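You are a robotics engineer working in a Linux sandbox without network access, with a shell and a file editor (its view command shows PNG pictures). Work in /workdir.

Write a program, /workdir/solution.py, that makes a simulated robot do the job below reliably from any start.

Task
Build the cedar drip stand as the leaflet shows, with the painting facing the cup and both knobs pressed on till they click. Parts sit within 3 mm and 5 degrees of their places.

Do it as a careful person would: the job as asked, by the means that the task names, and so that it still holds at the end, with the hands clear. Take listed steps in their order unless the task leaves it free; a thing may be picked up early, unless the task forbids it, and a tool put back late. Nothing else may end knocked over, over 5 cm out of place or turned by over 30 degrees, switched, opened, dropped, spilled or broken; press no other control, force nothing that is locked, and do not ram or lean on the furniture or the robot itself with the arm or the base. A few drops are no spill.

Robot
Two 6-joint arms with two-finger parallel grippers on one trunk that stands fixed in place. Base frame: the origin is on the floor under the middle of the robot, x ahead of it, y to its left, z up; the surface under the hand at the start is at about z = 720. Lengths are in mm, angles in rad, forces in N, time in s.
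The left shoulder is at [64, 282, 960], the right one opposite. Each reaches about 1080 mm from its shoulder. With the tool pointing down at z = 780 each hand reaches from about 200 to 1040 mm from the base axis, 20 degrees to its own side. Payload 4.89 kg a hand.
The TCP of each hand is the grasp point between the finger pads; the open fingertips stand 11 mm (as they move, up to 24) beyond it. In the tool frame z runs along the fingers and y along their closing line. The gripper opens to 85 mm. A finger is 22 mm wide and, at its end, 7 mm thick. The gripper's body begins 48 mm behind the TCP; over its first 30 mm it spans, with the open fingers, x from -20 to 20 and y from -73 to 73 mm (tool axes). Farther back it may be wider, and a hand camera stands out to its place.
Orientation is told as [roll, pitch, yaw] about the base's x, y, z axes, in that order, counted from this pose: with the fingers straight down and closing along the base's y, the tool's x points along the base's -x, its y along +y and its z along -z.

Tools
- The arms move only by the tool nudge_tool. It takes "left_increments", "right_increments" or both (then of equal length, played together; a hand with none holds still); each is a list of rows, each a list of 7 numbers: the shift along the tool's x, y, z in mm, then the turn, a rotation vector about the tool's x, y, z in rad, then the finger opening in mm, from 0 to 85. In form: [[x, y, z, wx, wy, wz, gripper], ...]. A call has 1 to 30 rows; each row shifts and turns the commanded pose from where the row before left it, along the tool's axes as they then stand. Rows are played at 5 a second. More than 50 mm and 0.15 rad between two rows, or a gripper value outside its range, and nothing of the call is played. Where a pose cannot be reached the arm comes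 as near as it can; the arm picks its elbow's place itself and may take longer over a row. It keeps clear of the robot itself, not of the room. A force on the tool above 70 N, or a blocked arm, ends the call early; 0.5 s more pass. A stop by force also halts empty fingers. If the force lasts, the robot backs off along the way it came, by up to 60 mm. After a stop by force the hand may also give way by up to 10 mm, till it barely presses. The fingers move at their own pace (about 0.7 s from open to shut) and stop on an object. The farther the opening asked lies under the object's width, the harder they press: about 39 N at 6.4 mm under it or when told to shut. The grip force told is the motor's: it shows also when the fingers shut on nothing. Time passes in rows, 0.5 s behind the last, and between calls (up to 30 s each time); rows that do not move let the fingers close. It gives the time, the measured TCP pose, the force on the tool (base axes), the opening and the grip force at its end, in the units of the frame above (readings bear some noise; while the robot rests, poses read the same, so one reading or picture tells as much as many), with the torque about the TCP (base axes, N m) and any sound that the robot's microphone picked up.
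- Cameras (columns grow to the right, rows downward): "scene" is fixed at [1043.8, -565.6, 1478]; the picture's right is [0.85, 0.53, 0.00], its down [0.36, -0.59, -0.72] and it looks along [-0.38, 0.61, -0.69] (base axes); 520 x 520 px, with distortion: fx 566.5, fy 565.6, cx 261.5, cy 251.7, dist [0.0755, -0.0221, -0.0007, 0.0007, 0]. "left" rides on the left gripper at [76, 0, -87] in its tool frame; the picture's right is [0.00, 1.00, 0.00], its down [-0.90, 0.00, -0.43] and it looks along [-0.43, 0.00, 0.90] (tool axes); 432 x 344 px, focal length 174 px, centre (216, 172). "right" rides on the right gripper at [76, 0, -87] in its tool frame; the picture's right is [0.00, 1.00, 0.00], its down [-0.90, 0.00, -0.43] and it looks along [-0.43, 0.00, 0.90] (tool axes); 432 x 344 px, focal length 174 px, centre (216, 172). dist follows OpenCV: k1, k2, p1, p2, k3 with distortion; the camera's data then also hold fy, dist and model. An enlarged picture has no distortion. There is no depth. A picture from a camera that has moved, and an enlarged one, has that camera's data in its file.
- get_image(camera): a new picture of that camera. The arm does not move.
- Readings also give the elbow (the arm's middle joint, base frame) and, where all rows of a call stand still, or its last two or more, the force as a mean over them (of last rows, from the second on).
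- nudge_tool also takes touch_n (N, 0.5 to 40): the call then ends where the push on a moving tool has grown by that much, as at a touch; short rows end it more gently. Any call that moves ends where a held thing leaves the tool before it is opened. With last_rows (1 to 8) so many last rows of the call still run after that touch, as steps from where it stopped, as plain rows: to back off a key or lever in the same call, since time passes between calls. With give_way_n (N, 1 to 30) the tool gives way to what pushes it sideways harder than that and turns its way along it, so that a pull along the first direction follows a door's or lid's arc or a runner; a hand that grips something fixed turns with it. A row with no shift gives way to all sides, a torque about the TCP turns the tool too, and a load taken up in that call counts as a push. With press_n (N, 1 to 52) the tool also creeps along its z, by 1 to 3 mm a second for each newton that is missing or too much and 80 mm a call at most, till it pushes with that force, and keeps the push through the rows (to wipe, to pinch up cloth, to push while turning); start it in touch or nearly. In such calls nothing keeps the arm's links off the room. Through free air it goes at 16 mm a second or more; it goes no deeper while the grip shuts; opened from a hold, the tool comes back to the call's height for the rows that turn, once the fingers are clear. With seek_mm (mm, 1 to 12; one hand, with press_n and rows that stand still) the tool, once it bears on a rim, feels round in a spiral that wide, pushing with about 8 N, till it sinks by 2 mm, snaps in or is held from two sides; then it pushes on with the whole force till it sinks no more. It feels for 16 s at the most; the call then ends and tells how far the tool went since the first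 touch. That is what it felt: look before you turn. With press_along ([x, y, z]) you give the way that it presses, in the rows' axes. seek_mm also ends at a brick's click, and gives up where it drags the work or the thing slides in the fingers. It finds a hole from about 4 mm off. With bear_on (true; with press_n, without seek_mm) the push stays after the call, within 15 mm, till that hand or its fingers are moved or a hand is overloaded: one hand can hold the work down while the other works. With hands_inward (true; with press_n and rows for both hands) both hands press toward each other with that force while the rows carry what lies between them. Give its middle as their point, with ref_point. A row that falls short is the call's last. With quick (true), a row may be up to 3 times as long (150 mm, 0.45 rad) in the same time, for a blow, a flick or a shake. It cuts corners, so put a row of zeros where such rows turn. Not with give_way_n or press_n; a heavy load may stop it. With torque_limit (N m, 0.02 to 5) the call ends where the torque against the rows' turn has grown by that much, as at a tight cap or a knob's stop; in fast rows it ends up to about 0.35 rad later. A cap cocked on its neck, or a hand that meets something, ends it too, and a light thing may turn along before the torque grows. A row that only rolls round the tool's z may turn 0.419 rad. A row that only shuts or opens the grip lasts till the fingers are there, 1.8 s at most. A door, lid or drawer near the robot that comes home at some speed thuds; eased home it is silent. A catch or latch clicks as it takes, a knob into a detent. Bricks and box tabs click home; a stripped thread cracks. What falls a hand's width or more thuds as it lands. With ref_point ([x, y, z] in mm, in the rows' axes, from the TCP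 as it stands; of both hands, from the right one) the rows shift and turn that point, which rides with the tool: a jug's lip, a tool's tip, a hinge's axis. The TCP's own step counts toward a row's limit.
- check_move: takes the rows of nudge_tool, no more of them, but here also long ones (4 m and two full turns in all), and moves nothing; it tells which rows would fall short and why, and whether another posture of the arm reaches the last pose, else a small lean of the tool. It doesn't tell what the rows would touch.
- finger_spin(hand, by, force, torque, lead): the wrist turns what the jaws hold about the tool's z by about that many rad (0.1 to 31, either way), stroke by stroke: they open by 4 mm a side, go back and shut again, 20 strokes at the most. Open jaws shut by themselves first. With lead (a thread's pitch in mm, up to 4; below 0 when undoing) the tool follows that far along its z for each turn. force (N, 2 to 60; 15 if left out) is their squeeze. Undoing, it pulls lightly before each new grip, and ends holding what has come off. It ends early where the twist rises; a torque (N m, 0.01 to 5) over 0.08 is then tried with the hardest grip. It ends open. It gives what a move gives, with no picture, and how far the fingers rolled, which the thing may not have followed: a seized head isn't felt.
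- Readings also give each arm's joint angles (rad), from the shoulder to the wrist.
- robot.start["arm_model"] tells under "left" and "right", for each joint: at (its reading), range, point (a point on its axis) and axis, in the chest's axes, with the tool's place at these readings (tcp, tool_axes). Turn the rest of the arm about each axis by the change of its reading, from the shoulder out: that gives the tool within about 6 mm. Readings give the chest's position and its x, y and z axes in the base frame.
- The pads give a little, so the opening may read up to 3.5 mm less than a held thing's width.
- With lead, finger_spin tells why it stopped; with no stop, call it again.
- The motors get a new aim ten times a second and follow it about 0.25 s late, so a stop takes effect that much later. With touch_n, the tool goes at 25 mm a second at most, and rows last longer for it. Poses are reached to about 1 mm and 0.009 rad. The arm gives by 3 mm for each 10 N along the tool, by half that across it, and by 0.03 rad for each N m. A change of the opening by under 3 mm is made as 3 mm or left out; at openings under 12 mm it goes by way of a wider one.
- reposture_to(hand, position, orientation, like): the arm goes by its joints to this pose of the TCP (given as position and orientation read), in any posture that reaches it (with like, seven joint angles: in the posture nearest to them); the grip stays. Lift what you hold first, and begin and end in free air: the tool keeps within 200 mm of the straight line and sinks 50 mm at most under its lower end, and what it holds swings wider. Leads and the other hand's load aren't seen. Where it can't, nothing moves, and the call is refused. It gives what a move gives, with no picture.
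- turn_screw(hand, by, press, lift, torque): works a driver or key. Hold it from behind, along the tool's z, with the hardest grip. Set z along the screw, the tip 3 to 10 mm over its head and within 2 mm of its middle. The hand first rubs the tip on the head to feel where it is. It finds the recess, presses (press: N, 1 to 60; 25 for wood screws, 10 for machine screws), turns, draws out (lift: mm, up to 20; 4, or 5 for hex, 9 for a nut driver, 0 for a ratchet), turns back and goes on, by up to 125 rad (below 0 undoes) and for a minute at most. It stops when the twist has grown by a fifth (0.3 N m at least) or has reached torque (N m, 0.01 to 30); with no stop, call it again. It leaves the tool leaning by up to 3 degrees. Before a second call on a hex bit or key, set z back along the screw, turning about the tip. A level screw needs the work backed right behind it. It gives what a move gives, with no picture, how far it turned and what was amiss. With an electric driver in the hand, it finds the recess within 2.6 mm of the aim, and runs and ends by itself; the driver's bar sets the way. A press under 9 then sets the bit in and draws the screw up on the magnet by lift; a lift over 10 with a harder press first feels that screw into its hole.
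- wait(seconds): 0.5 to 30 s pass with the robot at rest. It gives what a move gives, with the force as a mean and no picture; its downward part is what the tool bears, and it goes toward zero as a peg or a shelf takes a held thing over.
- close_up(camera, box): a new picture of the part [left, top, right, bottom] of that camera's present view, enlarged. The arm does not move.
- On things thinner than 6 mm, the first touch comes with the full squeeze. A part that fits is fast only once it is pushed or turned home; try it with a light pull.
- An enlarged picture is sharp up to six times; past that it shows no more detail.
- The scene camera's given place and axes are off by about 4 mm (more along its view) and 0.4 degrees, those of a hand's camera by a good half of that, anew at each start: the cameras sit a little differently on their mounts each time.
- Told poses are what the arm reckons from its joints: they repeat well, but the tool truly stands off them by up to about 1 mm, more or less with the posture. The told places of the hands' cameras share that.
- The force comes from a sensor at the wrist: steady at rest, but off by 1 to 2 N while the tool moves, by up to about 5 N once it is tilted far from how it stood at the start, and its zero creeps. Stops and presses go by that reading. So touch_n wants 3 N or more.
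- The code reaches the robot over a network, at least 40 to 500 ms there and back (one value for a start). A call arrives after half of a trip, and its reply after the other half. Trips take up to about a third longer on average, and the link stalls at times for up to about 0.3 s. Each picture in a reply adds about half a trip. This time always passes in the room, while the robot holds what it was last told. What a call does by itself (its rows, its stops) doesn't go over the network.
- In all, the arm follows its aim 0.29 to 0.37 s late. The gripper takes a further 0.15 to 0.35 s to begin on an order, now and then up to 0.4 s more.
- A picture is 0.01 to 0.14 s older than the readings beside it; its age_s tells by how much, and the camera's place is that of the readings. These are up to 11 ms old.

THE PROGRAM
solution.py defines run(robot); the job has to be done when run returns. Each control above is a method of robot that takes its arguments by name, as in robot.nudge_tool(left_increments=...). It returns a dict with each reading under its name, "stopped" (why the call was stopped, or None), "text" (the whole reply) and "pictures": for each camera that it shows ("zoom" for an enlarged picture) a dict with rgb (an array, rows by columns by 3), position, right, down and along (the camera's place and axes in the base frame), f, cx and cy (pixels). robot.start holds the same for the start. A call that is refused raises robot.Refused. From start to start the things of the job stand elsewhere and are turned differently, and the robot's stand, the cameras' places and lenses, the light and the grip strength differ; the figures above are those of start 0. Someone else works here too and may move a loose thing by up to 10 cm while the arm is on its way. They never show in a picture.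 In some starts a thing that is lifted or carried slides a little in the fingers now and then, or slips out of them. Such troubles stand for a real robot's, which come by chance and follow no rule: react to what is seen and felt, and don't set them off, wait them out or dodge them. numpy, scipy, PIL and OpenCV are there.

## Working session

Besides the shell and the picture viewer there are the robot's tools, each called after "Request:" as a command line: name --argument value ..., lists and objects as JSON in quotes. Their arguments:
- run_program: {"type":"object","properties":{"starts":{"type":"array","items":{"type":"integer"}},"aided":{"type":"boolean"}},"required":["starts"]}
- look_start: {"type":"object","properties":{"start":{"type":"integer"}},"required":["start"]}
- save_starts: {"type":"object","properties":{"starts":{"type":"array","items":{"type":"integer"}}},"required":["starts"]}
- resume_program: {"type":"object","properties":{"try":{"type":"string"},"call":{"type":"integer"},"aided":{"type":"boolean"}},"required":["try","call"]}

Start 0 reads:
clock: 0.0
left_position: [659.5, 300.4, 1015.2]
left_orientation: [0.0, 0.0, 0.0]
left_ft_force: [0.0, 0.0, 0.0]
left_ft_torque: [0.0, 0.0, 0.0]
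left_opening: 85.2
left_finger_force: 0.1
left_joint angles: [-0.024, 0.286, 0.0, 1.569, 1.857, 1.571, -0.024]
left_elbow: [180.0, 415.8, 1368.0]
right_position: [548.3, -119.6, 992.2]
right_orientation: [0.002, -0.002, -0.004]
right_ft_force: [0.0, 0.0, 0.0]
right_ft_torque: [0.0, 0.0, 0.0]
right_opening: 85.2
right_finger_force: 0.1
right_joint angles: [0.314, 0.216, 0.0, 1.723, 1.941, 1.569, 0.318]
right_elbow: [144.0, -385.0, 1374.8]
chest position: [-0.1, -0.2, 959.9]
chest axes: [[1.0, -0.0002, 0.0], [0.0002, 1.0, 0.0], [0.0, 0.0, 1.0]]
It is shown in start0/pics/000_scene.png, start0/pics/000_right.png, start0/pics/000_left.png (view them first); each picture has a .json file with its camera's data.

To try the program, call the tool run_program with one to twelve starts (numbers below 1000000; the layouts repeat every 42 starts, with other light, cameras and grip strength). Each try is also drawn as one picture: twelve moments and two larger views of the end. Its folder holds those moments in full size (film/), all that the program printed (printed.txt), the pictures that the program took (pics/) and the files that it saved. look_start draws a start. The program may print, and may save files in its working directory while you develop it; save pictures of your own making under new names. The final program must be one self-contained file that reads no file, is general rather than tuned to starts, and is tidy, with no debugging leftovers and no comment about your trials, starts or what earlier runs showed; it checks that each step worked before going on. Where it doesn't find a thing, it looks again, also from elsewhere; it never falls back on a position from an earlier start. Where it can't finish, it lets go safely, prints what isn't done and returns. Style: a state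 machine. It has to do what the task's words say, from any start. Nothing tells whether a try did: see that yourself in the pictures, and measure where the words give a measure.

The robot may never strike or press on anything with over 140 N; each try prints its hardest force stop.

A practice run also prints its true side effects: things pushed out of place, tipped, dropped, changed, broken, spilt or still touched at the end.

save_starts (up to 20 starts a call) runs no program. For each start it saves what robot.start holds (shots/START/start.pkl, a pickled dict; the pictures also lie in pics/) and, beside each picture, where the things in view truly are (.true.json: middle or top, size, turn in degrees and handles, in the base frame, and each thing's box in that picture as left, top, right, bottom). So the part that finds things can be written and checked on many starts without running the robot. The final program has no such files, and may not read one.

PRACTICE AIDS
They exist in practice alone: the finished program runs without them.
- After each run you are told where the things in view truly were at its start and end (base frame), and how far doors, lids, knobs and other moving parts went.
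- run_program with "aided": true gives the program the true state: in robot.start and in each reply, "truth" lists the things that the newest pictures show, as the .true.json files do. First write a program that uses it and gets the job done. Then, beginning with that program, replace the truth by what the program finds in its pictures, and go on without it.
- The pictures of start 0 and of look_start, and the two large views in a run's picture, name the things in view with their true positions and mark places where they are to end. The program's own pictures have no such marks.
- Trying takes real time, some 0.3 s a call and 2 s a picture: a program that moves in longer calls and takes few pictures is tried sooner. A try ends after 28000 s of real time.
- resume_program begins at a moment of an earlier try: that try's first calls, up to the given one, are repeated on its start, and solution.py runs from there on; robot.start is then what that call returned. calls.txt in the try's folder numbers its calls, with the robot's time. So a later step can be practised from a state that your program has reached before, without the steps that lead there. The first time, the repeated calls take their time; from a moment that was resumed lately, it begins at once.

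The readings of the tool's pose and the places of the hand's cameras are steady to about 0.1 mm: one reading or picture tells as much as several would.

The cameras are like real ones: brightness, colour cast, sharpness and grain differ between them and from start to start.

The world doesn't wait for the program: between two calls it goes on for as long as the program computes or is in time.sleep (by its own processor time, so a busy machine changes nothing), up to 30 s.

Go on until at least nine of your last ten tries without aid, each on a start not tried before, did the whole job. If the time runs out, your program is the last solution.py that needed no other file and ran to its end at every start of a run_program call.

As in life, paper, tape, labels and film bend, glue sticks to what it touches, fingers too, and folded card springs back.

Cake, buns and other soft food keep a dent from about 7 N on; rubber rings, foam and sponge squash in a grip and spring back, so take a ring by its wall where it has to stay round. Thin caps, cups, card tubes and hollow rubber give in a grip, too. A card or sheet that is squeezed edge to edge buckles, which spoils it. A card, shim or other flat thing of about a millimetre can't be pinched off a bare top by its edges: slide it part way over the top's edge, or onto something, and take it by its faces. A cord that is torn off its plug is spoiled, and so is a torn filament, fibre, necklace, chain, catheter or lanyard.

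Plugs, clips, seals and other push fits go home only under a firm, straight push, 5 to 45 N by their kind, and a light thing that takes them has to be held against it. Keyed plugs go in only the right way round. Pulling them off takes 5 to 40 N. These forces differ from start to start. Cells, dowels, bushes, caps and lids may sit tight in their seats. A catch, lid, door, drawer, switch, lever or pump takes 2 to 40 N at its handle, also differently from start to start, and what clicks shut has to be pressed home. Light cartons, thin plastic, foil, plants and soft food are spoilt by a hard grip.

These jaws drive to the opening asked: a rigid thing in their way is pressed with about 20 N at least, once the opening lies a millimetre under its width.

```bash
cd /workdir; ls -laR . | head -50; cat start0/pics/*.json; nproc; free -g; python3 -c "import sys,cv2,scipy,numpy;print(sys.version,cv2.__version__,scipy.__version__,numpy.__version__)"
```

```text
.:
total 16
drwxr-xr-x  4 agent agent 4096 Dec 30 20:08 .
drwxr-xr-x 22 root  root  4096 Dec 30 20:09 ..
drwxr-xr-x  2 agent agent 4096 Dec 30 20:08 pics
drwxr-xr-x  3 agent agent 4096 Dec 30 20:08 start0

./pics:
total 8
drwxr-xr-x 2 agent agent 4096 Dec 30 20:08 .
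drwxr-xr-x 4 agent agent 4096 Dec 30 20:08 ..

./start0:
total 12
drwxr-xr-x 3 agent agent 4096 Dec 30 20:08 .
drwxr-xr-x 4 agent agent 4096 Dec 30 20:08 ..
drwxr-xr-x 2 agent agent 4096 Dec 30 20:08 pics

./start0/pics:
total 872
drwxr-xr-x 2 agent agent   4096 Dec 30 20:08 .
drwxr-xr-x 3 agent agent   4096 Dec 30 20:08 ..
-rw-r--r-- 1 agent agent    191 Jan  1  1970 000_left.json
-rw-r--r-- 1 agent agent 213919 Jan  1  1970 000_left.png
-rw-r--r-- 1 agent agent    193 Jan  1  1970 000_right.json
-rw-r--r-- 1 agent agent 219128 Jan  1  1970 000_right.png
-rw-r--r-- 1 agent agent    276 Jan  1  1970 000_scene.json
-rw-r--r-- 1 agent agent 431998 Jan  1  1970 000_scene.png
{"position": [582.9, 300.4, 1102.4], "right": [0.0014, 1.0, 0.001], "down": [0.9028, -0.0018, 0.4302], "along": [0.4302, 0.0003, -0.9028], "f": 174.5, "cx": 216.0, "cy": 172.0, "age_s": 0.05}{"position": [473.1, -119.3, 1078.6], "right": [0.0037, 1.0, 0.0035], "down": [0.9021, -0.0047, 0.4316], "along": [0.4316, 0.0015, -0.9021], "f": 174.5, "cx": 216.0, "cy": 172.0, "age_s": 0.03}{"position": [1043.8, -565.6, 1478.0], "right": [0.8508, 0.5256, 0.0], "down": [0.3634, -0.5882, -0.7225], "along": [-0.3797, 0.6147, -0.6914], "f": 566.5, "cx": 261.5, "cy": 251.7, "fy": 565.6, "dist": [0.0755, -0.0221, -0.0007, 0.0007, 0], "model": "radial", "age_s": 0.105}2
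               total        used        free      shared  buff/cache   available
Mem:               3           0           3           0           0           3
Swap:              0           0           0
3.13.15 (main, Aug  5 2026, 12:25:43) [GCC 15.3.0] 4.12.0 1.16.1 2.3.5
```

View /workdir/start0/pics/000_scene.png

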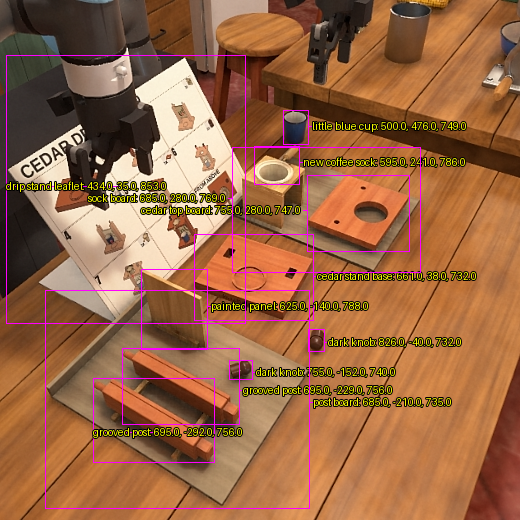

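View /workdir/start0/pics/000_right.png

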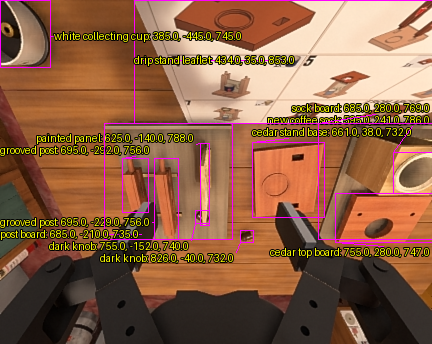

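View /workdir/start0/pics/000_left.png

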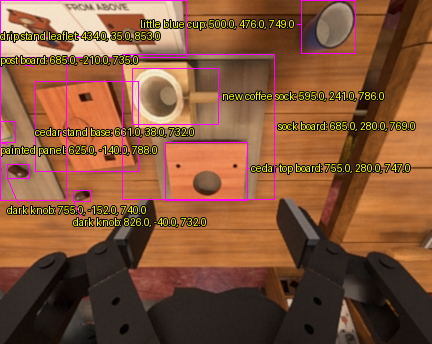

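Request:
save_starts --starts '[0,1,2,3,4,5,6,7,8,9,10,11,12,13,14,15,16,17,18,19]'

```text
shots/0: start.pkl, pics/000_scene.true.json, pics/000_right.true.json, pics/000_left.true.json
shots/1: start.pkl, pics/000_scene.true.json, pics/000_right.true.json, pics/000_left.true.json
shots/2: start.pkl, pics/000_scene.true.json, pics/000_right.true.json, pics/000_left.true.json
shots/3: start.pkl, pics/000_scene.true.json, pics/000_right.true.json, pics/000_left.true.json
shots/4: start.pkl, pics/000_scene.true.json, pics/000_right.true.json, pics/000_left.true.json
shots/5: start.pkl, pics/000_scene.true.json, pics/000_right.true.json, pics/000_left.true.json
shots/6: start.pkl, pics/000_scene.true.json, pics/000_right.true.json, pics/000_left.true.json
shots/7: start.pkl, pics/000_scene.true.json, pics/000_right.true.json, pics/000_left.true.json
shots/8: start.pkl, pics/000_scene.true.json, pics/000_right.true.json, pics/000_left.true.json
shots/9: start.pkl, pics/000_scene.true.json, pics/000_right.true.json, pics/000_left.true.json
shots/10: start.pkl, pics/000_scene.true.json, pics/000_right.true.json, pics/000_left.true.json
shots/11: start.pkl, pics/000_scene.true.json, pics/000_right.true.json, pics/000_left.true.json
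shots/12: start.pkl, pics/000_scene.true.json, pics/000_right.true.json, pics/000_left.true.json
shots/13: start.pkl, pics/000_scene.true.json, pics/000_right.true.json, pics/000_left.true.json
shots/14: start.pkl, pics/000_scene.true.json, pics/000_right.true.json, pics/000_left.true.json
shots/15: start.pkl, pics/000_scene.true.json, pics/000_right.true.json, pics/000_left.true.json
shots/16: start.pkl, pics/000_scene.true.json, pics/000_right.true.json, pics/000_left.true.json
shots/17: start.pkl, pics/000_scene.true.json, pics/000_right.true.json, pics/000_left.true.json
shots/18: start.pkl, pics/000_scene.true.json, pics/000_right.true.json, pics/000_left.true.json
shots/19: start.pkl, pics/000_scene.true.json, pics/000_right.true.json, pics/000_left.true.json
```

Request:
look_start --start 1

```text
clock: 0.0
left_position: [600.4, 369.7, 1012.7]
left_orientation: [0.0, 0.0, 0.0]
left_ft_force: [0.0, 0.0, 0.0]
left_ft_torque: [0.0, 0.0, 0.0]
left_opening: 85.2
left_finger_force: 0.1
left_joint angles: [-0.157, 0.129, 0.0, 1.77, 1.899, 1.571, -0.157]
left_elbow: [115.1, 421.7, 1381.0]
right_position: [635.6, -137.8, 1062.7]
right_orientation: [0.001, 0.0, 0.0]
right_ft_force: [0.0, 0.0, 0.0]
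right_ft_torque: [0.0, 0.0, 0.0]
right_opening: 85.2
right_finger_force: 0.1
right_joint angles: [0.244, 0.333, 0.0, 1.384, 1.716, 1.569, 0.244]
right_elbow: [193.1, -379.9, 1361.9]
chest position: [-0.0, 0.1, 960.1]
chest axes: [[1.0, -0.0002, 0.0], [0.0002, 1.0, 0.0], [0.0, 0.0, 1.0]]
pictures: runs/002_start1/pics/000_scene.png, runs/002_start1/pics/000_right.png, runs/002_start1/pics/000_left.png
```

```bash
cd /workdir; ls -R shots/0 runs; cat shots/0/pics/000_scene.true.json; python3 -c "
import pickle
s=pickle.load(open('shots/0/start.pkl','rb'))
for k,v in s.items():
    if k=='pictures':
        for c,p in v.items(): print(c,{a:(b if a!='rgb' else b.shape) for a,b in p.items()})
    else: print(k,v)
"
```

```text
runs:
002_start1

runs/002_start1:
pics

runs/002_start1/pics:
000_left.json
000_left.png
000_right.json
000_right.png
000_scene.json
000_scene.png

shots/0:
pics
start.pkl

shots/0/pics:
000_left.json
000_left.png
000_left.true.json
000_right.json
000_right.png
000_right.true.json
000_scene.json
000_scene.png
000_scene.true.json
{"time_s": 0.0, "things": [{"name": "cedar stand base", "centre": [661.0, 38.0, 732.0], "size": [170.0, 140.0, 24.0], "yaw": 7.0, "tilt": 0, "foot_top_z": [720.0, 744.0], "box": [194, 234, 313, 320]}, {"name": "grooved post", "centre": [695.0, -292.0, 756.0], "size": [24.0, 40.0, 205.0], "yaw": 90.0, "tilt": 90, "foot_top_z": [736.0, 776.0], "box": [93, 378, 214, 462]}, {"name": "grooved post", "centre": [695.0, -229.0, 756.0], "size": [24.0, 40.0, 205.0], "yaw": 90.0, "tilt": 90, "foot_top_z": [736.0, 776.0], "box": [122, 348, 239, 424]}, {"name": "painted panel", "centre": [625.0, -140.0, 788.0], "size": [110.0, 6.0, 120.0], "yaw": 180.0, "tilt": 0, "foot_top_z": [728.0, 848.0], "box": [141, 269, 207, 349]}, {"name": "little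 blue cup", "centre": [500.0, 476.0, 749.0], "size": [56.0, 55.0, 58.0], "yaw": 136.0, "tilt": 0, "foot_top_z": [720.0, 778.0], "box": [283, 110, 308, 144]}, {"name": "cedar top board", "centre": [755.0, 280.0, 747.0], "size": [170.0, 140.0, 14.0], "yaw": 90.0, "tilt": 0, "foot_top_z": [740.0, 754.0], "box": [307, 175, 409, 251]}, {"name": "new coffee sock", "centre": [595.0, 241.0, 786.0], "size": [78.0, 126.0, 92.0], "yaw": 180.0, "tilt": 0, "foot_top_z": [740.0, 832.0], "box": [254, 146, 299, 184]}, {"name": "dark knob", "centre": [755.0, -152.0, 740.0], "size": [25.0, 25.0, 32.0], "yaw": -129.0, "tilt": 86, "foot_top_z": [726.0, 754.0], "box": [229, 360, 252, 379]}, {"name": "dark knob", "centre": [826.0, -40.0, 732.0], "size": [25.0, 25.0, 32.0], "yaw": 36.0, "tilt": 84, "foot_top_z": [714.0, 750.0], "box": [308, 329, 324, 351]}, {"name": "drip stand leaflet", "centre": [434.0, 35.0, 853.0], "size": [420.0, 193.0, 265.0], "yaw": 90.0, "tilt": 0, "foot_top_z": [720.0, 985.0], "box": [6, 55, 245, 323]}, {"name": "sock board", "centre": [685.0, 280.0, 769.0], "size": [240.0, 310.0, 98.0], "yaw": 90.0, "tilt": 0, "foot_top_z": [720.0, 818.0], "box": [232, 147, 420, 272]}, {"name": "post board", "centre": [685.0, -210.0, 735.0], "size": [240.0, 310.0, 30.0], "yaw": 90.0, "tilt": 0, "foot_top_z": [720.0, 750.0], "box": [45, 290, 309, 508]}, {"name": "white collecting cup", "centre": [385.0, -445.0, 745.0], "size": [102.0, 102.0, 50.0], "yaw": 90.0, "tilt": 0, "foot_top_z": [720.0, 770.0]}]}stopped None
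text clock: 0.0
left_position: [659.5, 300.4, 1015.2]
left_orientation: [0.0, 0.0, 0.0]
left_ft_force: [0.0, 0.0, 0.0]
left_ft_torque: [0.0, 0.0, 0.0]
left_opening: 85.2
left_finger_force: 0.1
left_joint angles: [-0.024, 0.286, 0.0, 1.569, 1.857, 1.571, -0.024]
left_elbow: [180.0, 415.8, 1368.0]
right_position: [548.3, -119.6, 992.2]
right_orientation: [0.002, -0.002, -0.004]
right_ft_force: [0.0, 0.0, 0.0]
right_ft_torque: [0.0, 0.0, 0.0]
right_opening: 85.2
right_finger_force: 0.1
right_joint angles: [0.314, 0.216, 0.0, 1.723, 1.941, 1.569, 0.318]
right_elbow: [144.0, -385.0, 1374.8]
chest position: [-0.1, -0.2, 959.9]
chest axes: [[1.0, -0.0002, 0.0], [0.0002, 1.0, 0.0], [0.0, 0.0, 1.0]]
clock 0.0
left_position [659.5, 300.4, 1015.2]
left_orientation [0.0, 0.0, 0.0]
left_ft_force [0.0, 0.0, 0.0]
left_ft_torque [0.0, 0.0, 0.0]
left_opening 85.2
left_finger_force 0.1
left_joint angles [-0.024, 0.286, 0.0, 1.569, 1.857, 1.571, -0.024]
left_elbow [180.0, 415.8, 1368.0]
right_position [548.3, -119.6, 992.2]
right_orientation [0.002, -0.002, -0.004]
right_ft_force [0.0, 0.0, 0.0]
right_ft_torque [0.0, 0.0, 0.0]
right_opening 85.2
right_finger_force 0.1
right_joint angles [0.314, 0.216, 0.0, 1.723, 1.941, 1.569, 0.318]
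right_elbow [144.0, -385.0, 1374.8]
chest position [-0.1, -0.2, 959.9]
chest axes [[1.0, -0.0002, 0.0], [0.0002, 1.0, 0.0], [0.0, 0.0, 1.0]]
scene {'position': array([1043.8, -565.6, 1478. ]), 'right': array([0.8508, 0.5256, 0.    ]), 'down': array([ 0.3634, -0.5882, -0.7225]), 'along': array([-0.3797,  0.6147, -0.6914]), 'f': 566.5, 'cx': 261.5, 'cy': 251.7, 'fy': 565.6, 'dist': array([ 0.0755, -0.0221, -0.0007,  0.0007,  0.    ]), 'model': 'radial', 'age_s': 0.105, 'rgb': (520, 520, 3)}
right {'position': array([ 473.1, -119.3, 1078.6]), 'right': array([0.0037, 1.    , 0.0035]), 'down': array([ 0.9021, -0.0047,  0.4316]), 'along': array([ 0.4316,  0.0015, -0.9021]), 'f': 174.5, 'cx': 216.0, 'cy': 172.0, 'age_s': 0.03, 'rgb': (344, 432, 3)}
left {'position': array([ 582.9,  300.4, 1102.4]), 'right': array([0.0014, 1.    , 0.001 ]), 'down': array([ 0.9028, -0.0018,  0.4302]), 'along': array([ 4.302e-01,  3.000e-04, -9.028e-01]), 'f': 174.5, 'cx': 216.0, 'cy': 172.0, 'age_s': 0.05, 'rgb': (344, 432, 3)}
arm_model {'left': {'at': [-0.02461, 0.28676, 0.0, 1.5694, 1.85633, 1.57062, -0.02513], 'range': [[-2.96706, 2.96706], [-1.65806, 1.95477], [0.0, 0.0], [0.03491, 2.86234], [-1.15192, 4.76475], [-2.96706, 2.96706], [-3.05433, 3.05433]], 'point': [[60.0, 420.0, 0.0], [63.4, 282.0, 0.0], [63.4, 282.0, 0.0], [180.4, 416.0, 407.6], [556.4, 425.2, 297.3], [559.5, 298.2, 297.3], [659.5, 300.7, 197.3]], 'axis': [[0.0, 0.0, -1.0], [-0.0246, 0.9997, 0.0], [0.0, 0.0, 0.0], [-0.0246, 0.9997, 0.0], [0.0246, -0.9997, 0.0], [0.9997, 0.0246, 0.0001], [-0.0001, 0.0001, 1.0]], 'slides': [False, False, False, False, False, False, False], 'tcp': [659.5, 300.7, 55.2], 'tool_axes': [[-1.0, 0.0005, -0.0001], [0.0005, 1.0, -0.0001], [0.0001, -0.0001, -1.0]]}, 'right': {'at': [0.31468, 0.21625, 0.0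, 1.72281, 1.94116, 1.56888, 0.31765], 'range': [[-2.96706, 2.96706], [-1.65806, 1.95477], [0.0, 0.0], [0.03491, 2.86234], [-1.15192, 4.76475], [-2.96706, 2.96706], [-3.05433, 3.05433]], 'point': [[60.0, -420.0, 0.0], [17.3, -288.8, 0.0], [17.3, -288.8, 0.0], [144.6, -385.1, 415.1], [492.3, -271.9, 274.0], [453.0, -151.1, 274.0], [548.2, -119.9, 174.2]], 'axis': [[0.0, 0.0, 1.0], [-0.3095, 0.9509, 0.0], [0.0, 0.0, 0.0], [-0.3095, 0.9509, 0.0], [0.3095, -0.9509, 0.0], [-0.9509, -0.3095, -0.002], [0.0013, 0.0025, -1.0]], 'slides': [False, False, False, False, False, False, False], 'tcp': [548.4, -119.6, 32.1], 'tool_axes': [[-1.0, 0.0029, -0.0013], [0.0029, 1.0, 0.0025], [0.0013, 0.0025, -1.0]]}}
```

View /workdir/runs/002_start1/pics/000_scene.png

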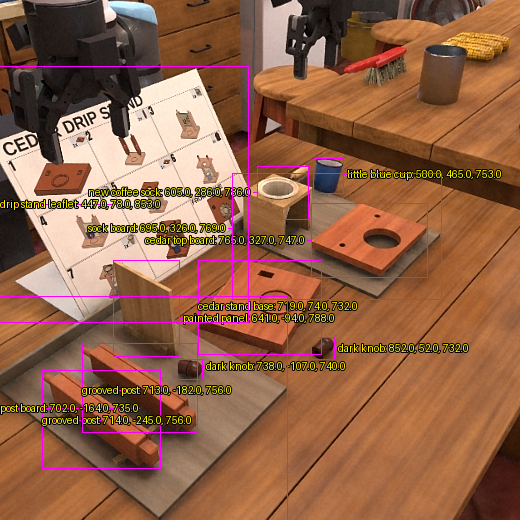

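```bash
cd /workdir; cat > tab.py <<'E'
import json,sys,glob,collections
T=collections.defaultdict(list)
for s in sorted(int(p.split('/')[1]) for p in glob.glob('shots/*')):
    th=json.load(open(f'shots/{s}/pics/000_scene.true.json'))['things']
    for t in th: T[t['name']].append((s,t['centre'],t['size'],t['yaw'],t['tilt']))
for k,v in T.items():
    print(k)
    for r in v: print('  ',*r)
E
python3 tab.py
python3 -c "
from PIL import Image
ims=[Image.open(f'shots/{s}/pics/000_scene.png') for s in range(20)]
for j in range(2):
  W=Image.new('RGB',(520*4,520*3))
  for i,im in enumerate(ims[j*12:j*12+12]): W.paste(im,(520*(i%4),520*(i//4)))
  W.save(f'pics/sheet{j}.png')
"
```

```text
cedar stand base
   0 [661.0, 38.0, 732.0] [170.0, 140.0, 24.0] 7.0 0
   1 [719.0, 74.0, 732.0] [170.0, 140.0, 24.0] 105.0 0
   2 [842.0, -116.0, 732.0] [170.0, 140.0, 24.0] 161.0 0
   3 [847.0, 25.0, 732.0] [170.0, 140.0, 24.0] 71.0 0
   4 [752.0, -72.0, 732.0] [170.0, 140.0, 24.0] 101.0 0
   5 [739.0, -64.0, 732.0] [170.0, 140.0, 24.0] -69.0 0
   6 [856.0, 29.0, 732.0] [170.0, 140.0, 24.0] 90.0 0
   7 [855.0, -55.0, 732.0] [170.0, 140.0, 24.0] 163.0 0
   8 [788.0, -53.0, 732.0] [170.0, 140.0, 24.0] 91.0 0
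   9 [772.0, 26.0, 732.0] [170.0, 140.0, 24.0] 72.0 0
   10 [691.0, -24.0, 732.0] [170.0, 140.0, 24.0] 11.0 0
   11 [790.0, 36.0, 732.0] [170.0, 140.0, 24.0] 90.0 0
   12 [746.0, -69.0, 732.0] [170.0, 140.0, 24.0] -165.0 0
   13 [747.0, -113.0, 732.0] [170.0, 140.0, 24.0] -9.0 0
   14 [809.0, -73.0, 732.0] [170.0, 140.0, 24.0] 82.0 0
   15 [748.0, 85.0, 732.0] [170.0, 140.0, 24.0] 15.0 0
   16 [776.0, -71.0, 732.0] [170.0, 140.0, 24.0] -99.0 0
   17 [681.0, -124.0, 732.0] [170.0, 140.0, 24.0] 79.0 0
   18 [696.0, -68.0, 732.0] [170.0, 140.0, 24.0] -106.0 0
   19 [720.0, -104.0, 732.0] [170.0, 140.0, 24.0] -180.0 0
grooved post
   0 [695.0, -292.0, 756.0] [24.0, 40.0, 205.0] 90.0 90
   0 [695.0, -229.0, 756.0] [24.0, 40.0, 205.0] 90.0 90
   1 [714.0, -245.0, 756.0] [24.0, 40.0, 205.0] 91.0 90
   1 [713.0, -182.0, 756.0] [24.0, 40.0, 205.0] 91.0 90
   2 [787.0, -445.0, 756.0] [24.0, 40.0, 205.0] 89.0 90
   2 [788.0, -382.0, 756.0] [24.0, 40.0, 205.0] 89.0 90
   3 [787.0, -306.0, 756.0] [24.0, 40.0, 205.0] 90.0 90
   3 [788.0, -243.0, 756.0] [24.0, 40.0, 205.0] 90.0 90
   4 [764.0, -397.0, 756.0] [24.0, 40.0, 205.0] 91.0 90
   4 [763.0, -334.0, 756.0] [24.0, 40.0, 205.0] 91.0 90
   5 [696.0, -392.0, 756.0] [24.0, 40.0, 205.0] 90.0 90
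   5 [696.0, -329.0, 756.0] [24.0, 40.0, 205.0] 90.0 90
   6 [794.0, -301.0, 756.0] [24.0, 40.0, 205.0] 88.0 90
   6 [796.0, -238.0, 756.0] [24.0, 40.0, 205.0] 88.0 90
   7 [846.0, -392.0, 756.0] [24.0, 40.0, 205.0] 90.0 90
   7 [846.0, -329.0, 756.0] [24.0, 40.0, 205.0] 90.0 90
   8 [825.0, -360.0, 756.0] [24.0, 40.0, 205.0] 91.0 90
   8 [823.0, -297.0, 756.0] [24.0, 40.0, 205.0] 91.0 90
   9 [785.0, -295.0, 756.0] [24.0, 40.0, 205.0] 89.0 90
   9 [786.0, -232.0, 756.0] [24.0, 40.0, 205.0] 89.0 90
   10 [695.0, -342.0, 756.0] [24.0, 40.0, 205.0] 90.0 90
   10 [695.0, -279.0, 756.0] [24.0, 40.0, 205.0] 90.0 90
   11 [779.0, -299.0, 756.0] [24.0, 40.0, 205.0] 92.0 90
   11 [777.0, -236.0, 756.0] [24.0, 40.0, 205.0] 92.0 90
   12 [751.0, -408.0, 756.0] [24.0, 40.0, 205.0] 91.0 90
   12 [750.0, -345.0, 756.0] [24.0, 40.0, 205.0] 91.0 90
   13 [699.0, -444.0, 756.0] [24.0, 40.0, 205.0] 91.0 90
   13 [698.0, -381.0, 756.0] [24.0, 40.0, 205.0] 91.0 90
   14 [813.0, -408.0, 756.0] [24.0, 40.0, 205.0] 90.0 90
   14 [813.0, -345.0, 756.0] [24.0, 40.0, 205.0] 90.0 90
   15 [733.0, -239.0, 756.0] [24.0, 40.0, 205.0] 89.0 90
   15 [734.0, -176.0, 756.0] [24.0, 40.0, 205.0] 89.0 90
   16 [795.0, -392.0, 756.0] [24.0, 40.0, 205.0] 90.0 90
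   16 [795.0, -329.0, 756.0] [24.0, 40.0, 205.0] 90.0 90
   17 [699.0, -450.0, 756.0] [24.0, 40.0, 205.0] 90.0 90
   17 [700.0, -387.0, 756.0] [24.0, 40.0, 205.0] 90.0 90
   18 [696.0, -392.0, 756.0] [24.0, 40.0, 205.0] 90.0 90
   18 [696.0, -329.0, 756.0] [24.0, 40.0, 205.0] 90.0 90
   19 [746.0, -442.0, 756.0] [24.0, 40.0, 205.0] 90.0 90
   19 [746.0, -379.0, 756.0] [24.0, 40.0, 205.0] 90.0 90
painted panel
   0 [625.0, -140.0, 788.0] [110.0, 6.0, 120.0] 180.0 0
   1 [641.0, -94.0, 788.0] [110.0, 6.0, 120.0] -179.0 0
   2 [718.0, -292.0, 788.0] [110.0, 6.0, 120.0] 179.0 0
   3 [718.0, -153.0, 788.0] [110.0, 6.0, 120.0] 180.0 0
   4 [690.0, -247.0, 788.0] [110.0, 6.0, 120.0] -179.0 0
   5 [625.0, -240.0, 788.0] [110.0, 6.0, 120.0] 180.0 0
   6 [728.0, -147.0, 788.0] [110.0, 6.0, 120.0] 178.0 0
   7 [775.0, -240.0, 788.0] [110.0, 6.0, 120.0] 180.0 0
   8 [751.0, -209.0, 788.0] [110.0, 6.0, 120.0] -179.0 0
   9 [718.0, -142.0, 788.0] [110.0, 6.0, 120.0] 179.0 0
   10 [625.0, -190.0, 788.0] [110.0, 6.0, 120.0] 180.0 0
   11 [703.0, -150.0, 788.0] [110.0, 6.0, 120.0] -178.0 0
   12 [678.0, -257.0, 788.0] [110.0, 6.0, 120.0] -179.0 0
   13 [625.0, -293.0, 788.0] [110.0, 6.0, 120.0] -179.0 0
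   14 [742.0, -256.0, 788.0] [110.0, 6.0, 120.0] -180.0 0
   15 [664.0, -86.0, 788.0] [110.0, 6.0, 120.0] 179.0 0
   16 [725.0, -240.0, 788.0] [110.0, 6.0, 120.0] 180.0 0
   17 [630.0, -298.0, 788.0] [110.0, 6.0, 120.0] 180.0 0
   18 [625.0, -240.0, 788.0] [110.0, 6.0, 120.0] 180.0 0
   19 [675.0, -290.0, 788.0] [110.0, 6.0, 120.0] 180.0 0
little blue cup
   0 [500.0, 476.0, 749.0] [56.0, 55.0, 58.0] 136.0 0
   1 [580.0, 465.0, 753.0] [56.0, 55.0, 58.0] -83.0 13
   2 [707.0, 300.0, 749.0] [56.0, 55.0, 58.0] 175.0 0
   3 [549.0, 435.0, 749.0] [56.0, 55.0, 58.0] -11.0 0
   4 [582.0, 391.0, 749.0] [56.0, 55.0, 58.0] -146.0 0
   5 [421.0, 271.0, 749.0] [56.0, 55.0, 58.0] -102.0 0
   6 [726.0, 504.0, 749.0] [56.0, 55.0, 58.0] -127.0 0
   7 [783.0, 317.0, 754.0] [56.0, 55.0, 58.0] -172.0 14
   8 [557.0, 332.0, 749.0] [56.0, 55.0, 58.0] 32.0 0
   9 [719.0, 396.0, 757.0] [56.0, 55.0, 58.0] -162.0 0
   10 [568.0, 326.0, 757.0] [56.0, 55.0, 58.0] -102.0 0
   11 [539.0, 467.0, 749.0] [56.0, 55.0, 58.0] 173.0 0
   12 [667.0, 271.0, 757.0] [56.0, 55.0, 58.0] 132.0 0
   13 [556.0, 240.0, 757.0] [56.0, 55.0, 58.0] -173.0 0
   14 [714.0, 279.0, 757.0] [56.0, 55.0, 58.0] -15.0 0
   15 [666.0, 422.0, 757.0] [56.0, 55.0, 58.0] 145.0 0
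   16 [666.0, 285.0, 757.0] [56.0, 55.0, 58.0] -74.0 0
   17 [620.0, 314.0, 749.0] [56.0, 55.0, 58.0] 21.0 0
   18 [677.0, 372.0, 749.0] [56.0, 55.0, 58.0] -158.0 0
   19 [510.0, 171.0, 749.0] [56.0, 55.0, 58.0] 99.0 0
cedar top board
   0 [755.0, 280.0, 747.0] [170.0, 140.0, 14.0] 90.0 0
   1 [765.0, 327.0, 747.0] [170.0, 140.0, 14.0] 91.0 0
   2 [852.0, 127.0, 747.0] [170.0, 140.0, 14.0] 89.0 0
   3 [851.0, 266.0, 747.0] [170.0, 140.0, 14.0] 90.0 0
   4 [810.0, 176.0, 747.0] [170.0, 140.0, 14.0] 91.0 0
   5 [755.0, 180.0, 747.0] [170.0, 140.0, 14.0] 90.0 0
   6 [870.0, 269.0, 747.0] [170.0, 140.0, 14.0] 88.0 0
   7 [905.0, 180.0, 747.0] [170.0, 140.0, 14.0] 90.0 0
   8 [873.0, 213.0, 747.0] [170.0, 140.0, 14.0] 91.0 0
   9 [854.0, 276.0, 747.0] [170.0, 140.0, 14.0] 89.0 0
   10 [755.0, 230.0, 747.0] [170.0, 140.0, 14.0] 90.0 0
   11 [816.0, 275.0, 747.0] [170.0, 140.0, 14.0] 92.0 0
   12 [801.0, 165.0, 747.0] [170.0, 140.0, 14.0] 91.0 0
   13 [746.0, 130.0, 747.0] [170.0, 140.0, 14.0] 91.0 0
   14 [871.0, 165.0, 747.0] [170.0, 140.0, 14.0] 90.0 0
   15 [798.0, 332.0, 747.0] [170.0, 140.0, 14.0] 89.0 0
   16 [855.0, 180.0, 747.0] [170.0, 140.0, 14.0] 90.0 0
   17 [763.0, 121.0, 747.0] [170.0, 140.0, 14.0] 90.0 0
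   18 [755.0, 180.0, 747.0] [170.0, 140.0, 14.0] 90.0 0
   19 [805.0, 130.0, 747.0] [170.0, 140.0, 14.0] 90.0 0
new coffee sock
   0 [595.0, 241.0, 786.0] [78.0, 126.0, 92.0] 180.0 0
   1 [605.0, 286.0, 786.0] [78.0, 126.0, 92.0] -179.0 0
   2 [692.0, 89.0, 786.0] [78.0, 126.0, 92.0] 179.0 0
   3 [690.0, 228.0, 786.0] [78.0, 126.0, 92.0] 180.0 0
   4 [651.0, 133.0, 786.0] [78.0, 126.0, 92.0] -179.0 0
   5 [595.0, 141.0, 786.0] [78.0, 126.0, 92.0] -180.0 0
   6 [709.0, 234.0, 786.0] [78.0, 126.0, 92.0] 178.0 0
   7 [745.0, 141.0, 786.0] [78.0, 126.0, 92.0] -180.0 0
   8 [713.0, 171.0, 786.0] [78.0, 126.0, 92.0] -179.0 0
   9 [694.0, 239.0, 786.0] [78.0, 126.0, 92.0] 179.0 0
   10 [595.0, 191.0, 786.0] [78.0, 126.0, 92.0] 180.0 0
   11 [657.0, 229.0, 786.0] [78.0, 126.0, 92.0] -178.0 0
   12 [641.0, 123.0, 786.0] [78.0, 126.0, 92.0] -179.0 0
   13 [587.0, 87.0, 786.0] [78.0, 126.0, 92.0] -179.0 0
   14 [711.0, 125.0, 786.0] [78.0, 126.0, 92.0] -180.0 0
   15 [638.0, 295.0, 786.0] [78.0, 126.0, 92.0] 179.0 0
   16 [695.0, 141.0, 786.0] [78.0, 126.0, 92.0] 180.0 0
   17 [603.0, 84.0, 786.0] [78.0, 126.0, 92.0] 180.0 0
   18 [595.0, 141.0, 786.0] [78.0, 126.0, 92.0] -180.0 0
   19 [645.0, 91.0, 786.0] [78.0, 126.0, 92.0] -180.0 0
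dark knob
   0 [755.0, -152.0, 740.0] [25.0, 25.0, 32.0] -129.0 86
   0 [826.0, -40.0, 732.0] [25.0, 25.0, 32.0] 36.0 84
   1 [738.0, -107.0, 740.0] [25.0, 25.0, 32.0] -163.0 86
   1 [852.0, 52.0, 732.0] [25.0, 25.0, 32.0] -17.0 86
   2 [833.0, -293.0, 744.0] [25.0, 25.0, 32.0] 89.0 0
   2 [1008.0, -265.0, 732.0] [25.0, 25.0, 32.0] 37.0 84
   3 [815.0, -133.0, 740.0] [25.0, 25.0, 32.0] -53.0 86
   3 [1018.0, -196.0, 732.0] [25.0, 25.0, 32.0] -31.0 84
   4 [805.0, -244.0, 744.0] [25.0, 25.0, 32.0] 91.0 0
   4 [927.0, -14.0, 732.0] [25.0, 25.0, 32.0] -92.0 84
   5 [729.0, -229.0, 740.0] [25.0, 25.0, 32.0] -5.0 86
   5 [825.0, -233.0, 740.0] [25.0, 25.0, 32.0] -5.0 84
   6 [845.0, -161.0, 740.0] [25.0, 25.0, 32.0] 8.0 86
   6 [680.0, -77.0, 732.0] [25.0, 25.0, 32.0] 77.0 86
   7 [890.0, -240.0, 744.0] [25.0, 25.0, 32.0] 90.0 0
   7 [1037.0, -278.0, 732.0] [25.0, 25.0, 32.0] -22.0 86
   8 [858.0, -186.0, 740.0] [25.0, 25.0, 32.0] -14.0 86
   8 [945.0, -92.0, 732.0] [25.0, 25.0, 32.0] 70.0 84
   9 [846.0, -184.0, 740.0] [25.0, 25.0, 32.0] -130.0 86
   9 [849.0, -386.0, 732.0] [25.0, 25.0, 32.0] -18.0 84
   10 [759.0, -225.0, 740.0] [25.0, 25.0, 32.0] -16.0 86
   10 [912.0, -179.0, 732.0] [25.0, 25.0, 32.0] -14.0 84
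   11 [790.0, -167.0, 740.0] [25.0, 25.0, 32.0] -113.0 84
   11 [838.0, -82.0, 733.0] [25.0, 25.0, 32.0] 53.0 115
   12 [800.0, -248.0, 740.0] [25.0, 25.0, 32.0] 160.0 86
   12 [644.0, -219.0, 740.0] [25.0, 25.0, 32.0] 130.0 86
   13 [756.0, -262.0, 740.0] [25.0, 25.0, 32.0] -84.0 86
   13 [630.0, -192.0, 732.0] [25.0, 25.0, 32.0] -109.0 84
   14 [845.0, -246.0, 740.0] [25.0, 25.0, 32.0] -31.0 86
   14 [886.0, -301.0, 740.0] [25.0, 25.0, 32.0] -86.0 86
   15 [791.0, -59.0, 740.0] [25.0, 25.0, 32.0] 76.0 86
   15 [892.0, 114.0, 732.0] [25.0, 25.0, 32.0] 57.0 84
   16 [856.0, -271.0, 740.0] [25.0, 25.0, 32.0] -64.0 86
   16 [701.0, -271.0, 740.0] [25.0, 25.0, 32.0] -66.0 86
   17 [755.0, -266.0, 740.0] [25.0, 25.0, 32.0] 110.0 86
   17 [580.0, -614.0, 732.0] [25.0, 25.0, 32.0] 13.0 84
   18 [716.0, -243.0, 740.0] [25.0, 25.0, 32.0] -141.0 86
   18 [682.0, -497.0, 732.0] [25.0, 25.0, 32.0] -82.0 86
   19 [718.0, -257.0, 740.0] [25.0, 25.0, 32.0] 18.0 86
   19 [780.0, -197.0, 736.0] [25.0, 25.0, 32.0] 93.0 157
drip stand leaflet
   0 [434.0, 35.0, 853.0] [420.0, 193.0, 265.0] 90.0 0
   1 [447.0, 78.0, 853.0] [420.0, 193.0, 265.0] 91.0 0
   2 [529.0, -115.0, 853.0] [420.0, 193.0, 265.0] 89.0 0
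   3 [528.0, 23.0, 853.0] [420.0, 193.0, 265.0] 90.0 0
   4 [495.0, -77.0, 853.0] [420.0, 193.0, 265.0] 91.0 0
   5 [434.0, -65.0, 853.0] [420.0, 193.0, 265.0] 90.0 0
   6 [542.0, 33.0, 853.0] [420.0, 193.0, 265.0] 88.0 0
   7 [584.0, -65.0, 853.0] [420.0, 193.0, 265.0] 90.0 0
   8 [556.0, -38.0, 853.0] [420.0, 193.0, 265.0] 91.0 0
   9 [529.0, 36.0, 853.0] [420.0, 193.0, 265.0] 89.0 0
   10 [434.0, -15.0, 853.0] [420.0, 193.0, 265.0] 90.0 0
   11 [505.0, 17.0, 853.0] [420.0, 193.0, 265.0] 92.0 0
   12 [484.0, -85.0, 853.0] [420.0, 193.0, 265.0] 91.0 0
   13 [430.0, -123.0, 853.0] [420.0, 193.0, 265.0] 91.0 0
   14 [550.0, -81.0, 853.0] [420.0, 193.0, 265.0] 90.0 0
   15 [475.0, 91.0, 853.0] [420.0, 193.0, 265.0] 89.0 0
   16 [534.0, -65.0, 853.0] [420.0, 193.0, 265.0] 90.0 0
   17 [440.0, -121.0, 853.0] [420.0, 193.0, 265.0] 90.0 0
   18 [434.0, -65.0, 853.0] [420.0, 193.0, 265.0] 90.0 0
   19 [484.0, -115.0, 853.0] [420.0, 193.0, 265.0] 90.0 0
sock board
   0 [685.0, 280.0, 769.0] [240.0, 310.0, 98.0] 90.0 0
   1 [695.0, 326.0, 769.0] [240.0, 310.0, 98.0] 91.0 0
   2 [783.0, 127.0, 769.0] [240.0, 310.0, 98.0] 89.0 0
   3 [781.0, 266.0, 769.0] [240.0, 310.0, 98.0] 90.0 0
   4 [740.0, 174.0, 769.0] [240.0, 310.0, 98.0] 91.0 0
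   5 [685.0, 180.0, 769.0] [240.0, 310.0, 98.0] 90.0 0
   6 [800.0, 271.0, 769.0] [240.0, 310.0, 98.0] 88.0 0
   7 [835.0, 180.0, 769.0] [240.0, 310.0, 98.0] 90.0 0
   8 [803.0, 212.0, 769.0] [240.0, 310.0, 98.0] 91.0 0
   9 [784.0, 277.0, 769.0] [240.0, 310.0, 98.0] 89.0 0
   10 [685.0, 230.0, 769.0] [240.0, 310.0, 98.0] 90.0 0
   11 [746.0, 272.0, 769.0] [240.0, 310.0, 98.0] 92.0 0
   12 [731.0, 164.0, 769.0] [240.0, 310.0, 98.0] 91.0 0
   13 [676.0, 128.0, 769.0] [240.0, 310.0, 98.0] 91.0 0
   14 [801.0, 164.0, 769.0] [240.0, 310.0, 98.0] 90.0 0
   15 [729.0, 333.0, 769.0] [240.0, 310.0, 98.0] 89.0 0
   16 [785.0, 180.0, 769.0] [240.0, 310.0, 98.0] 90.0 0
   17 [693.0, 122.0, 769.0] [240.0, 310.0, 98.0] 90.0 0
   18 [685.0, 180.0, 769.0] [240.0, 310.0, 98.0] 90.0 0
   19 [735.0, 130.0, 769.0] [240.0, 310.0, 98.0] 90.0 0
post board
   0 [685.0, -210.0, 735.0] [240.0, 310.0, 30.0] 90.0 0
   1 [702.0, -164.0, 735.0] [240.0, 310.0, 30.0] 91.0 0
   2 [778.0, -363.0, 735.0] [240.0, 310.0, 30.0] 89.0 0
   3 [778.0, -224.0, 735.0] [240.0, 310.0, 30.0] 90.0 0
   4 [752.0, -316.0, 735.0] [240.0, 310.0, 30.0] 91.0 0
   5 [685.0, -310.0, 735.0] [240.0, 310.0, 30.0] 90.0 0
   6 [786.0, -219.0, 735.0] [240.0, 310.0, 30.0] 88.0 0
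   7 [835.0, -310.0, 735.0] [240.0, 310.0, 30.0] 90.0 0
   9 [776.0, -213.0, 735.0] [240.0, 310.0, 30.0] 89.0 0
   10 [685.0, -260.0, 735.0] [240.0, 310.0, 30.0] 90.0 0
   11 [766.0, -218.0, 735.0] [240.0, 310.0, 30.0] 92.0 0
   12 [739.0, -326.0, 735.0] [240.0, 310.0, 30.0] 91.0 0
   13 [687.0, -362.0, 735.0] [240.0, 310.0, 30.0] 91.0 0
   14 [802.0, -326.0, 735.0] [240.0, 310.0, 30.0] 90.0 0
   15 [724.0, -157.0, 735.0] [240.0, 310.0, 30.0] 89.0 0
   16 [785.0, -310.0, 735.0] [240.0, 310.0, 30.0] 90.0 0
   17 [689.0, -368.0, 735.0] [240.0, 310.0, 30.0] 90.0 0
   18 [685.0, -310.0, 735.0] [240.0, 310.0, 30.0] 90.0 0
   19 [735.0, -360.0, 735.0] [240.0, 310.0, 30.0] 90.0 0
white collecting cup
   0 [385.0, -445.0, 745.0] [102.0, 102.0, 50.0] 90.0 0
   2 [485.0, -595.0, 745.0] [102.0, 102.0, 50.0] 90.0 0
   3 [485.0, -445.0, 745.0] [102.0, 102.0, 50.0] 90.0 0
   4 [435.0, -545.0, 745.0] [102.0, 102.0, 50.0] 90.0 0
   5 [385.0, -545.0, 745.0] [102.0, 102.0, 50.0] 90.0 0
   7 [535.0, -545.0, 745.0] [102.0, 102.0, 50.0] 90.0 0
   8 [485.0, -495.0, 745.0] [102.0, 102.0, 50.0] 90.0 0
   9 [485.0, -445.0, 745.0] [102.0, 102.0, 50.0] 90.0 0
   11 [435.0, -445.0, 745.0] [102.0, 102.0, 50.0] 90.0 0
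   12 [435.0, -545.0, 745.0] [102.0, 102.0, 50.0] 90.0 0
   14 [485.0, -545.0, 745.0] [102.0, 102.0, 50.0] 90.0 0
   16 [485.0, -545.0, 745.0] [102.0, 102.0, 50.0] 90.0 0
   17 [385.0, -595.0, 745.0] [102.0, 102.0, 50.0] 90.0 0
   18 [385.0, -545.0, 745.0] [102.0, 102.0, 50.0] 90.0 0
   19 [435.0, -595.0, 745.0] [102.0, 102.0, 50.0] 90.0 0
```

View /workdir/pics/sheet0.png

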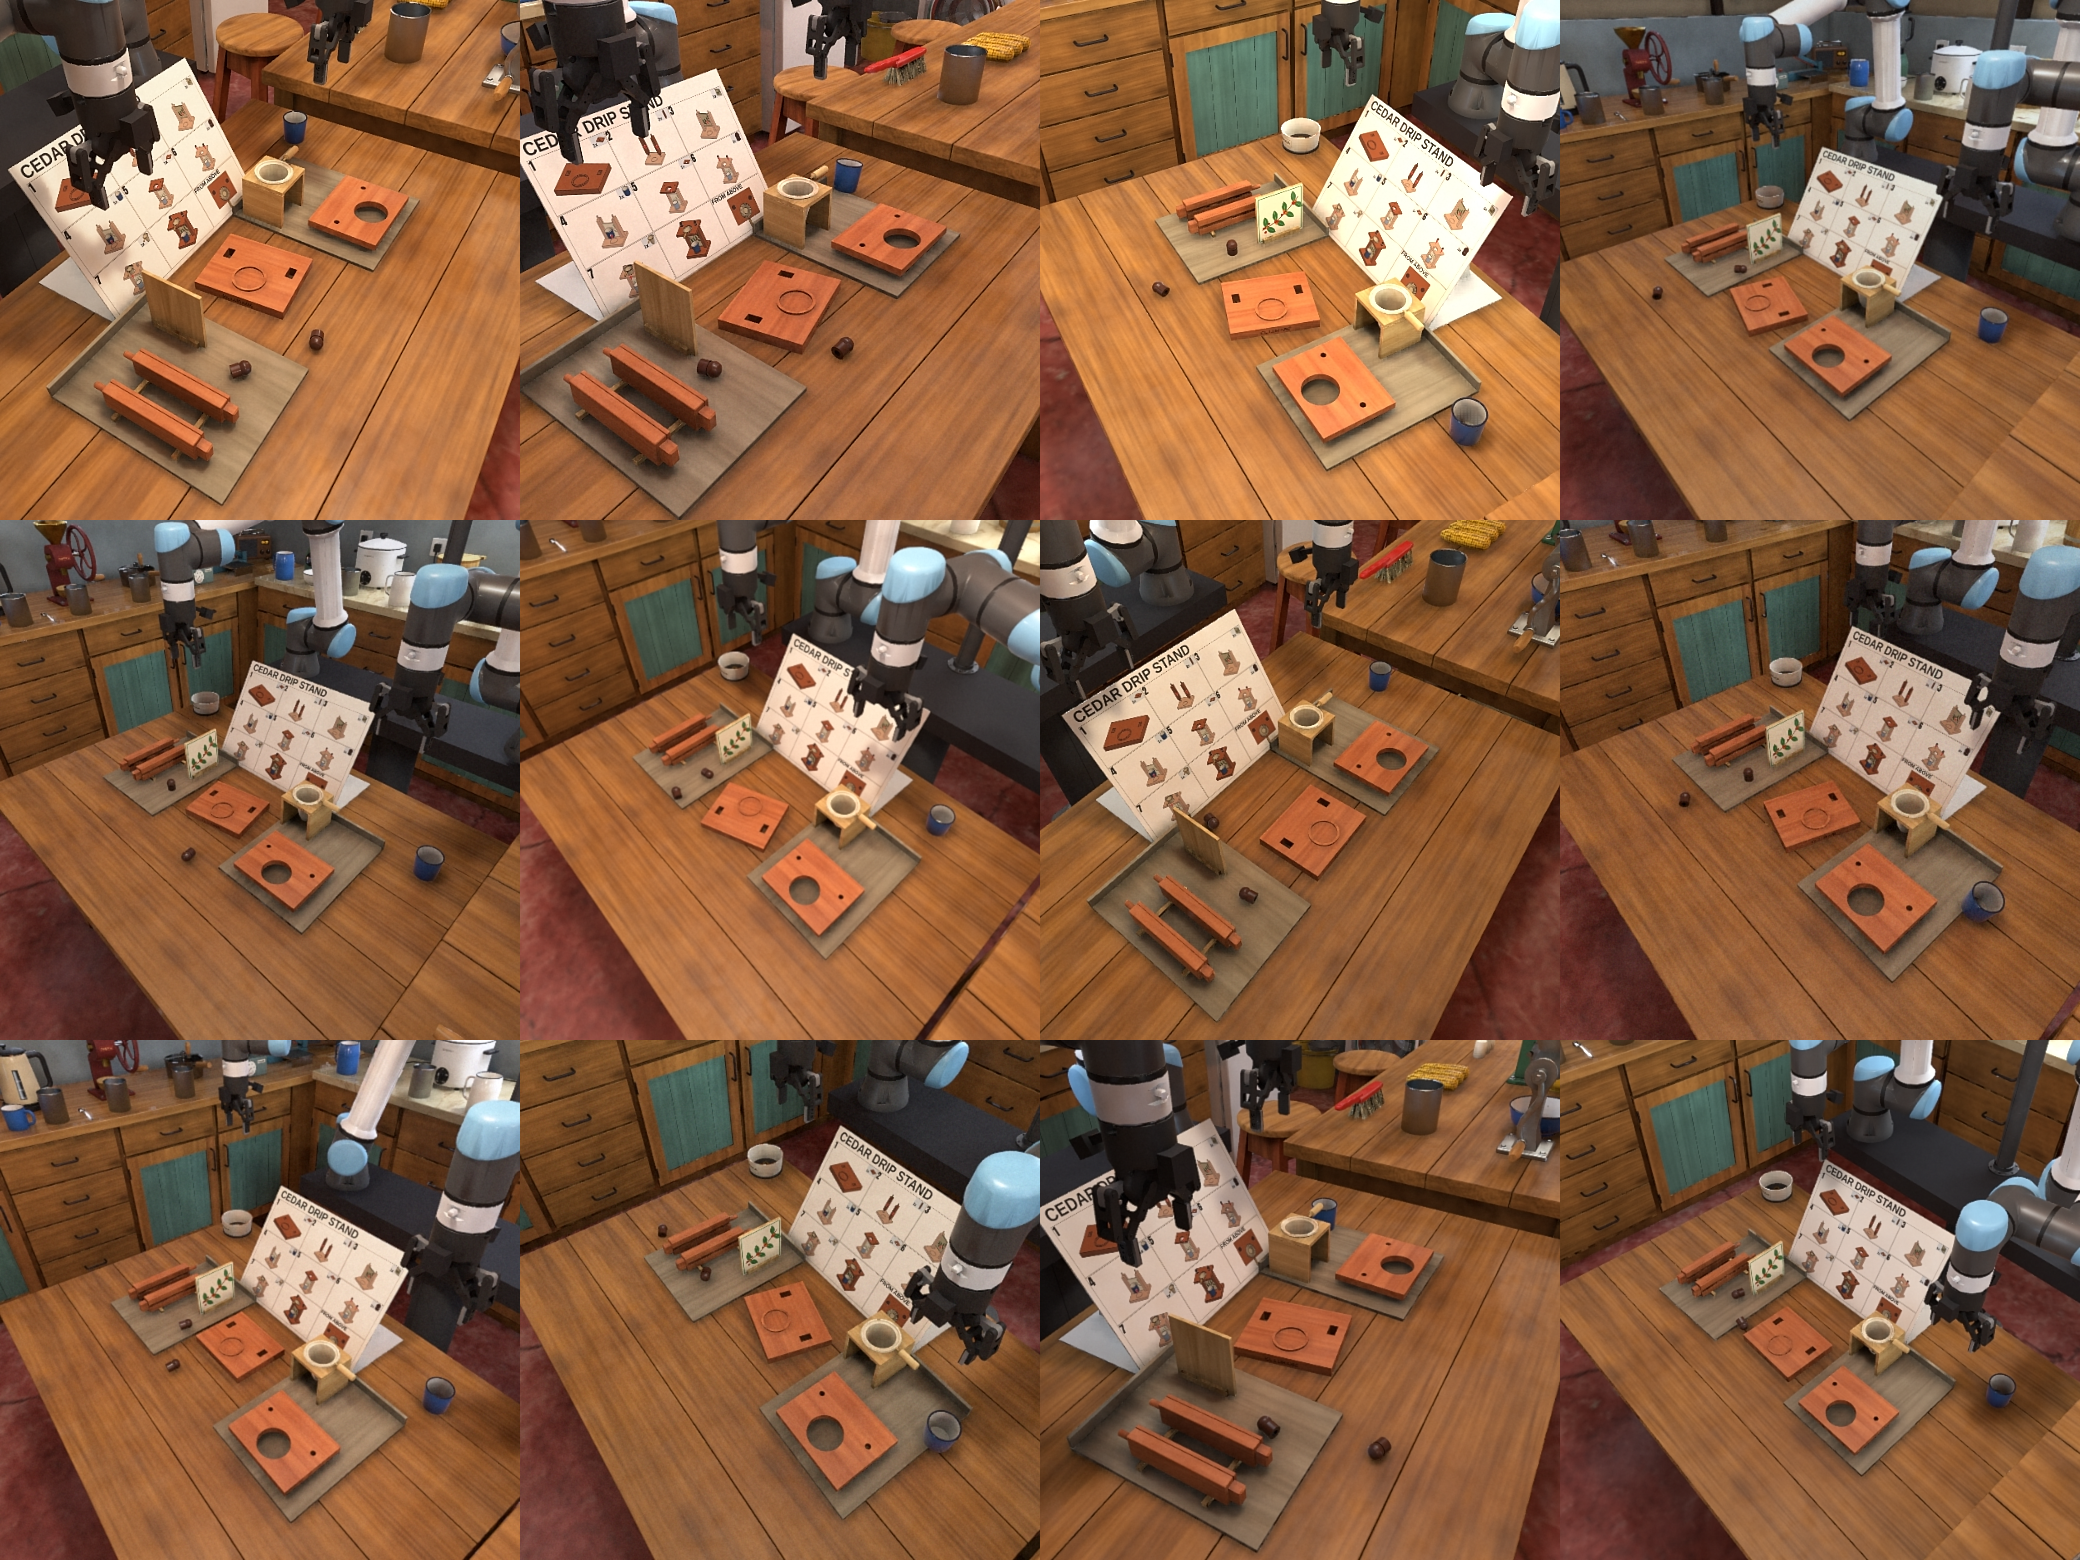

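```bash
cd /workdir; cat > solution.py <<'E'
import numpy as np
from PIL import Image
def run(robot):
    def cu(cam,box,name):
        r=robot.close_up(camera=cam,box=box)
        p=r['pictures']['zoom']
        print(name,{k:(v if k!='rgb' else v.shape) for k,v in p.items()}, r['text'])
        Image.fromarray(p['rgb']).save(name+'.png')
    cu('scene',[20,80,260,320],'leaf')
    for i,(x,y) in enumerate([(30,130),(100,110),(160,90),(50,200),(110,180),(170,150),(80,250),(130,215),(180,180)]):
        cu('scene',[x,y,x+87,y+87],f'l{i}')
    cu('scene',[90,340,220,470],'posts')
    cu('scene',[210,260,340,390],'base')
    cu('scene',[220,170,330,280],'sock')
    cu('scene',[280,190,400,310],'top')
    cu('scene',[180,350,240,410],'knob')
E
```

```text
(no output)
```

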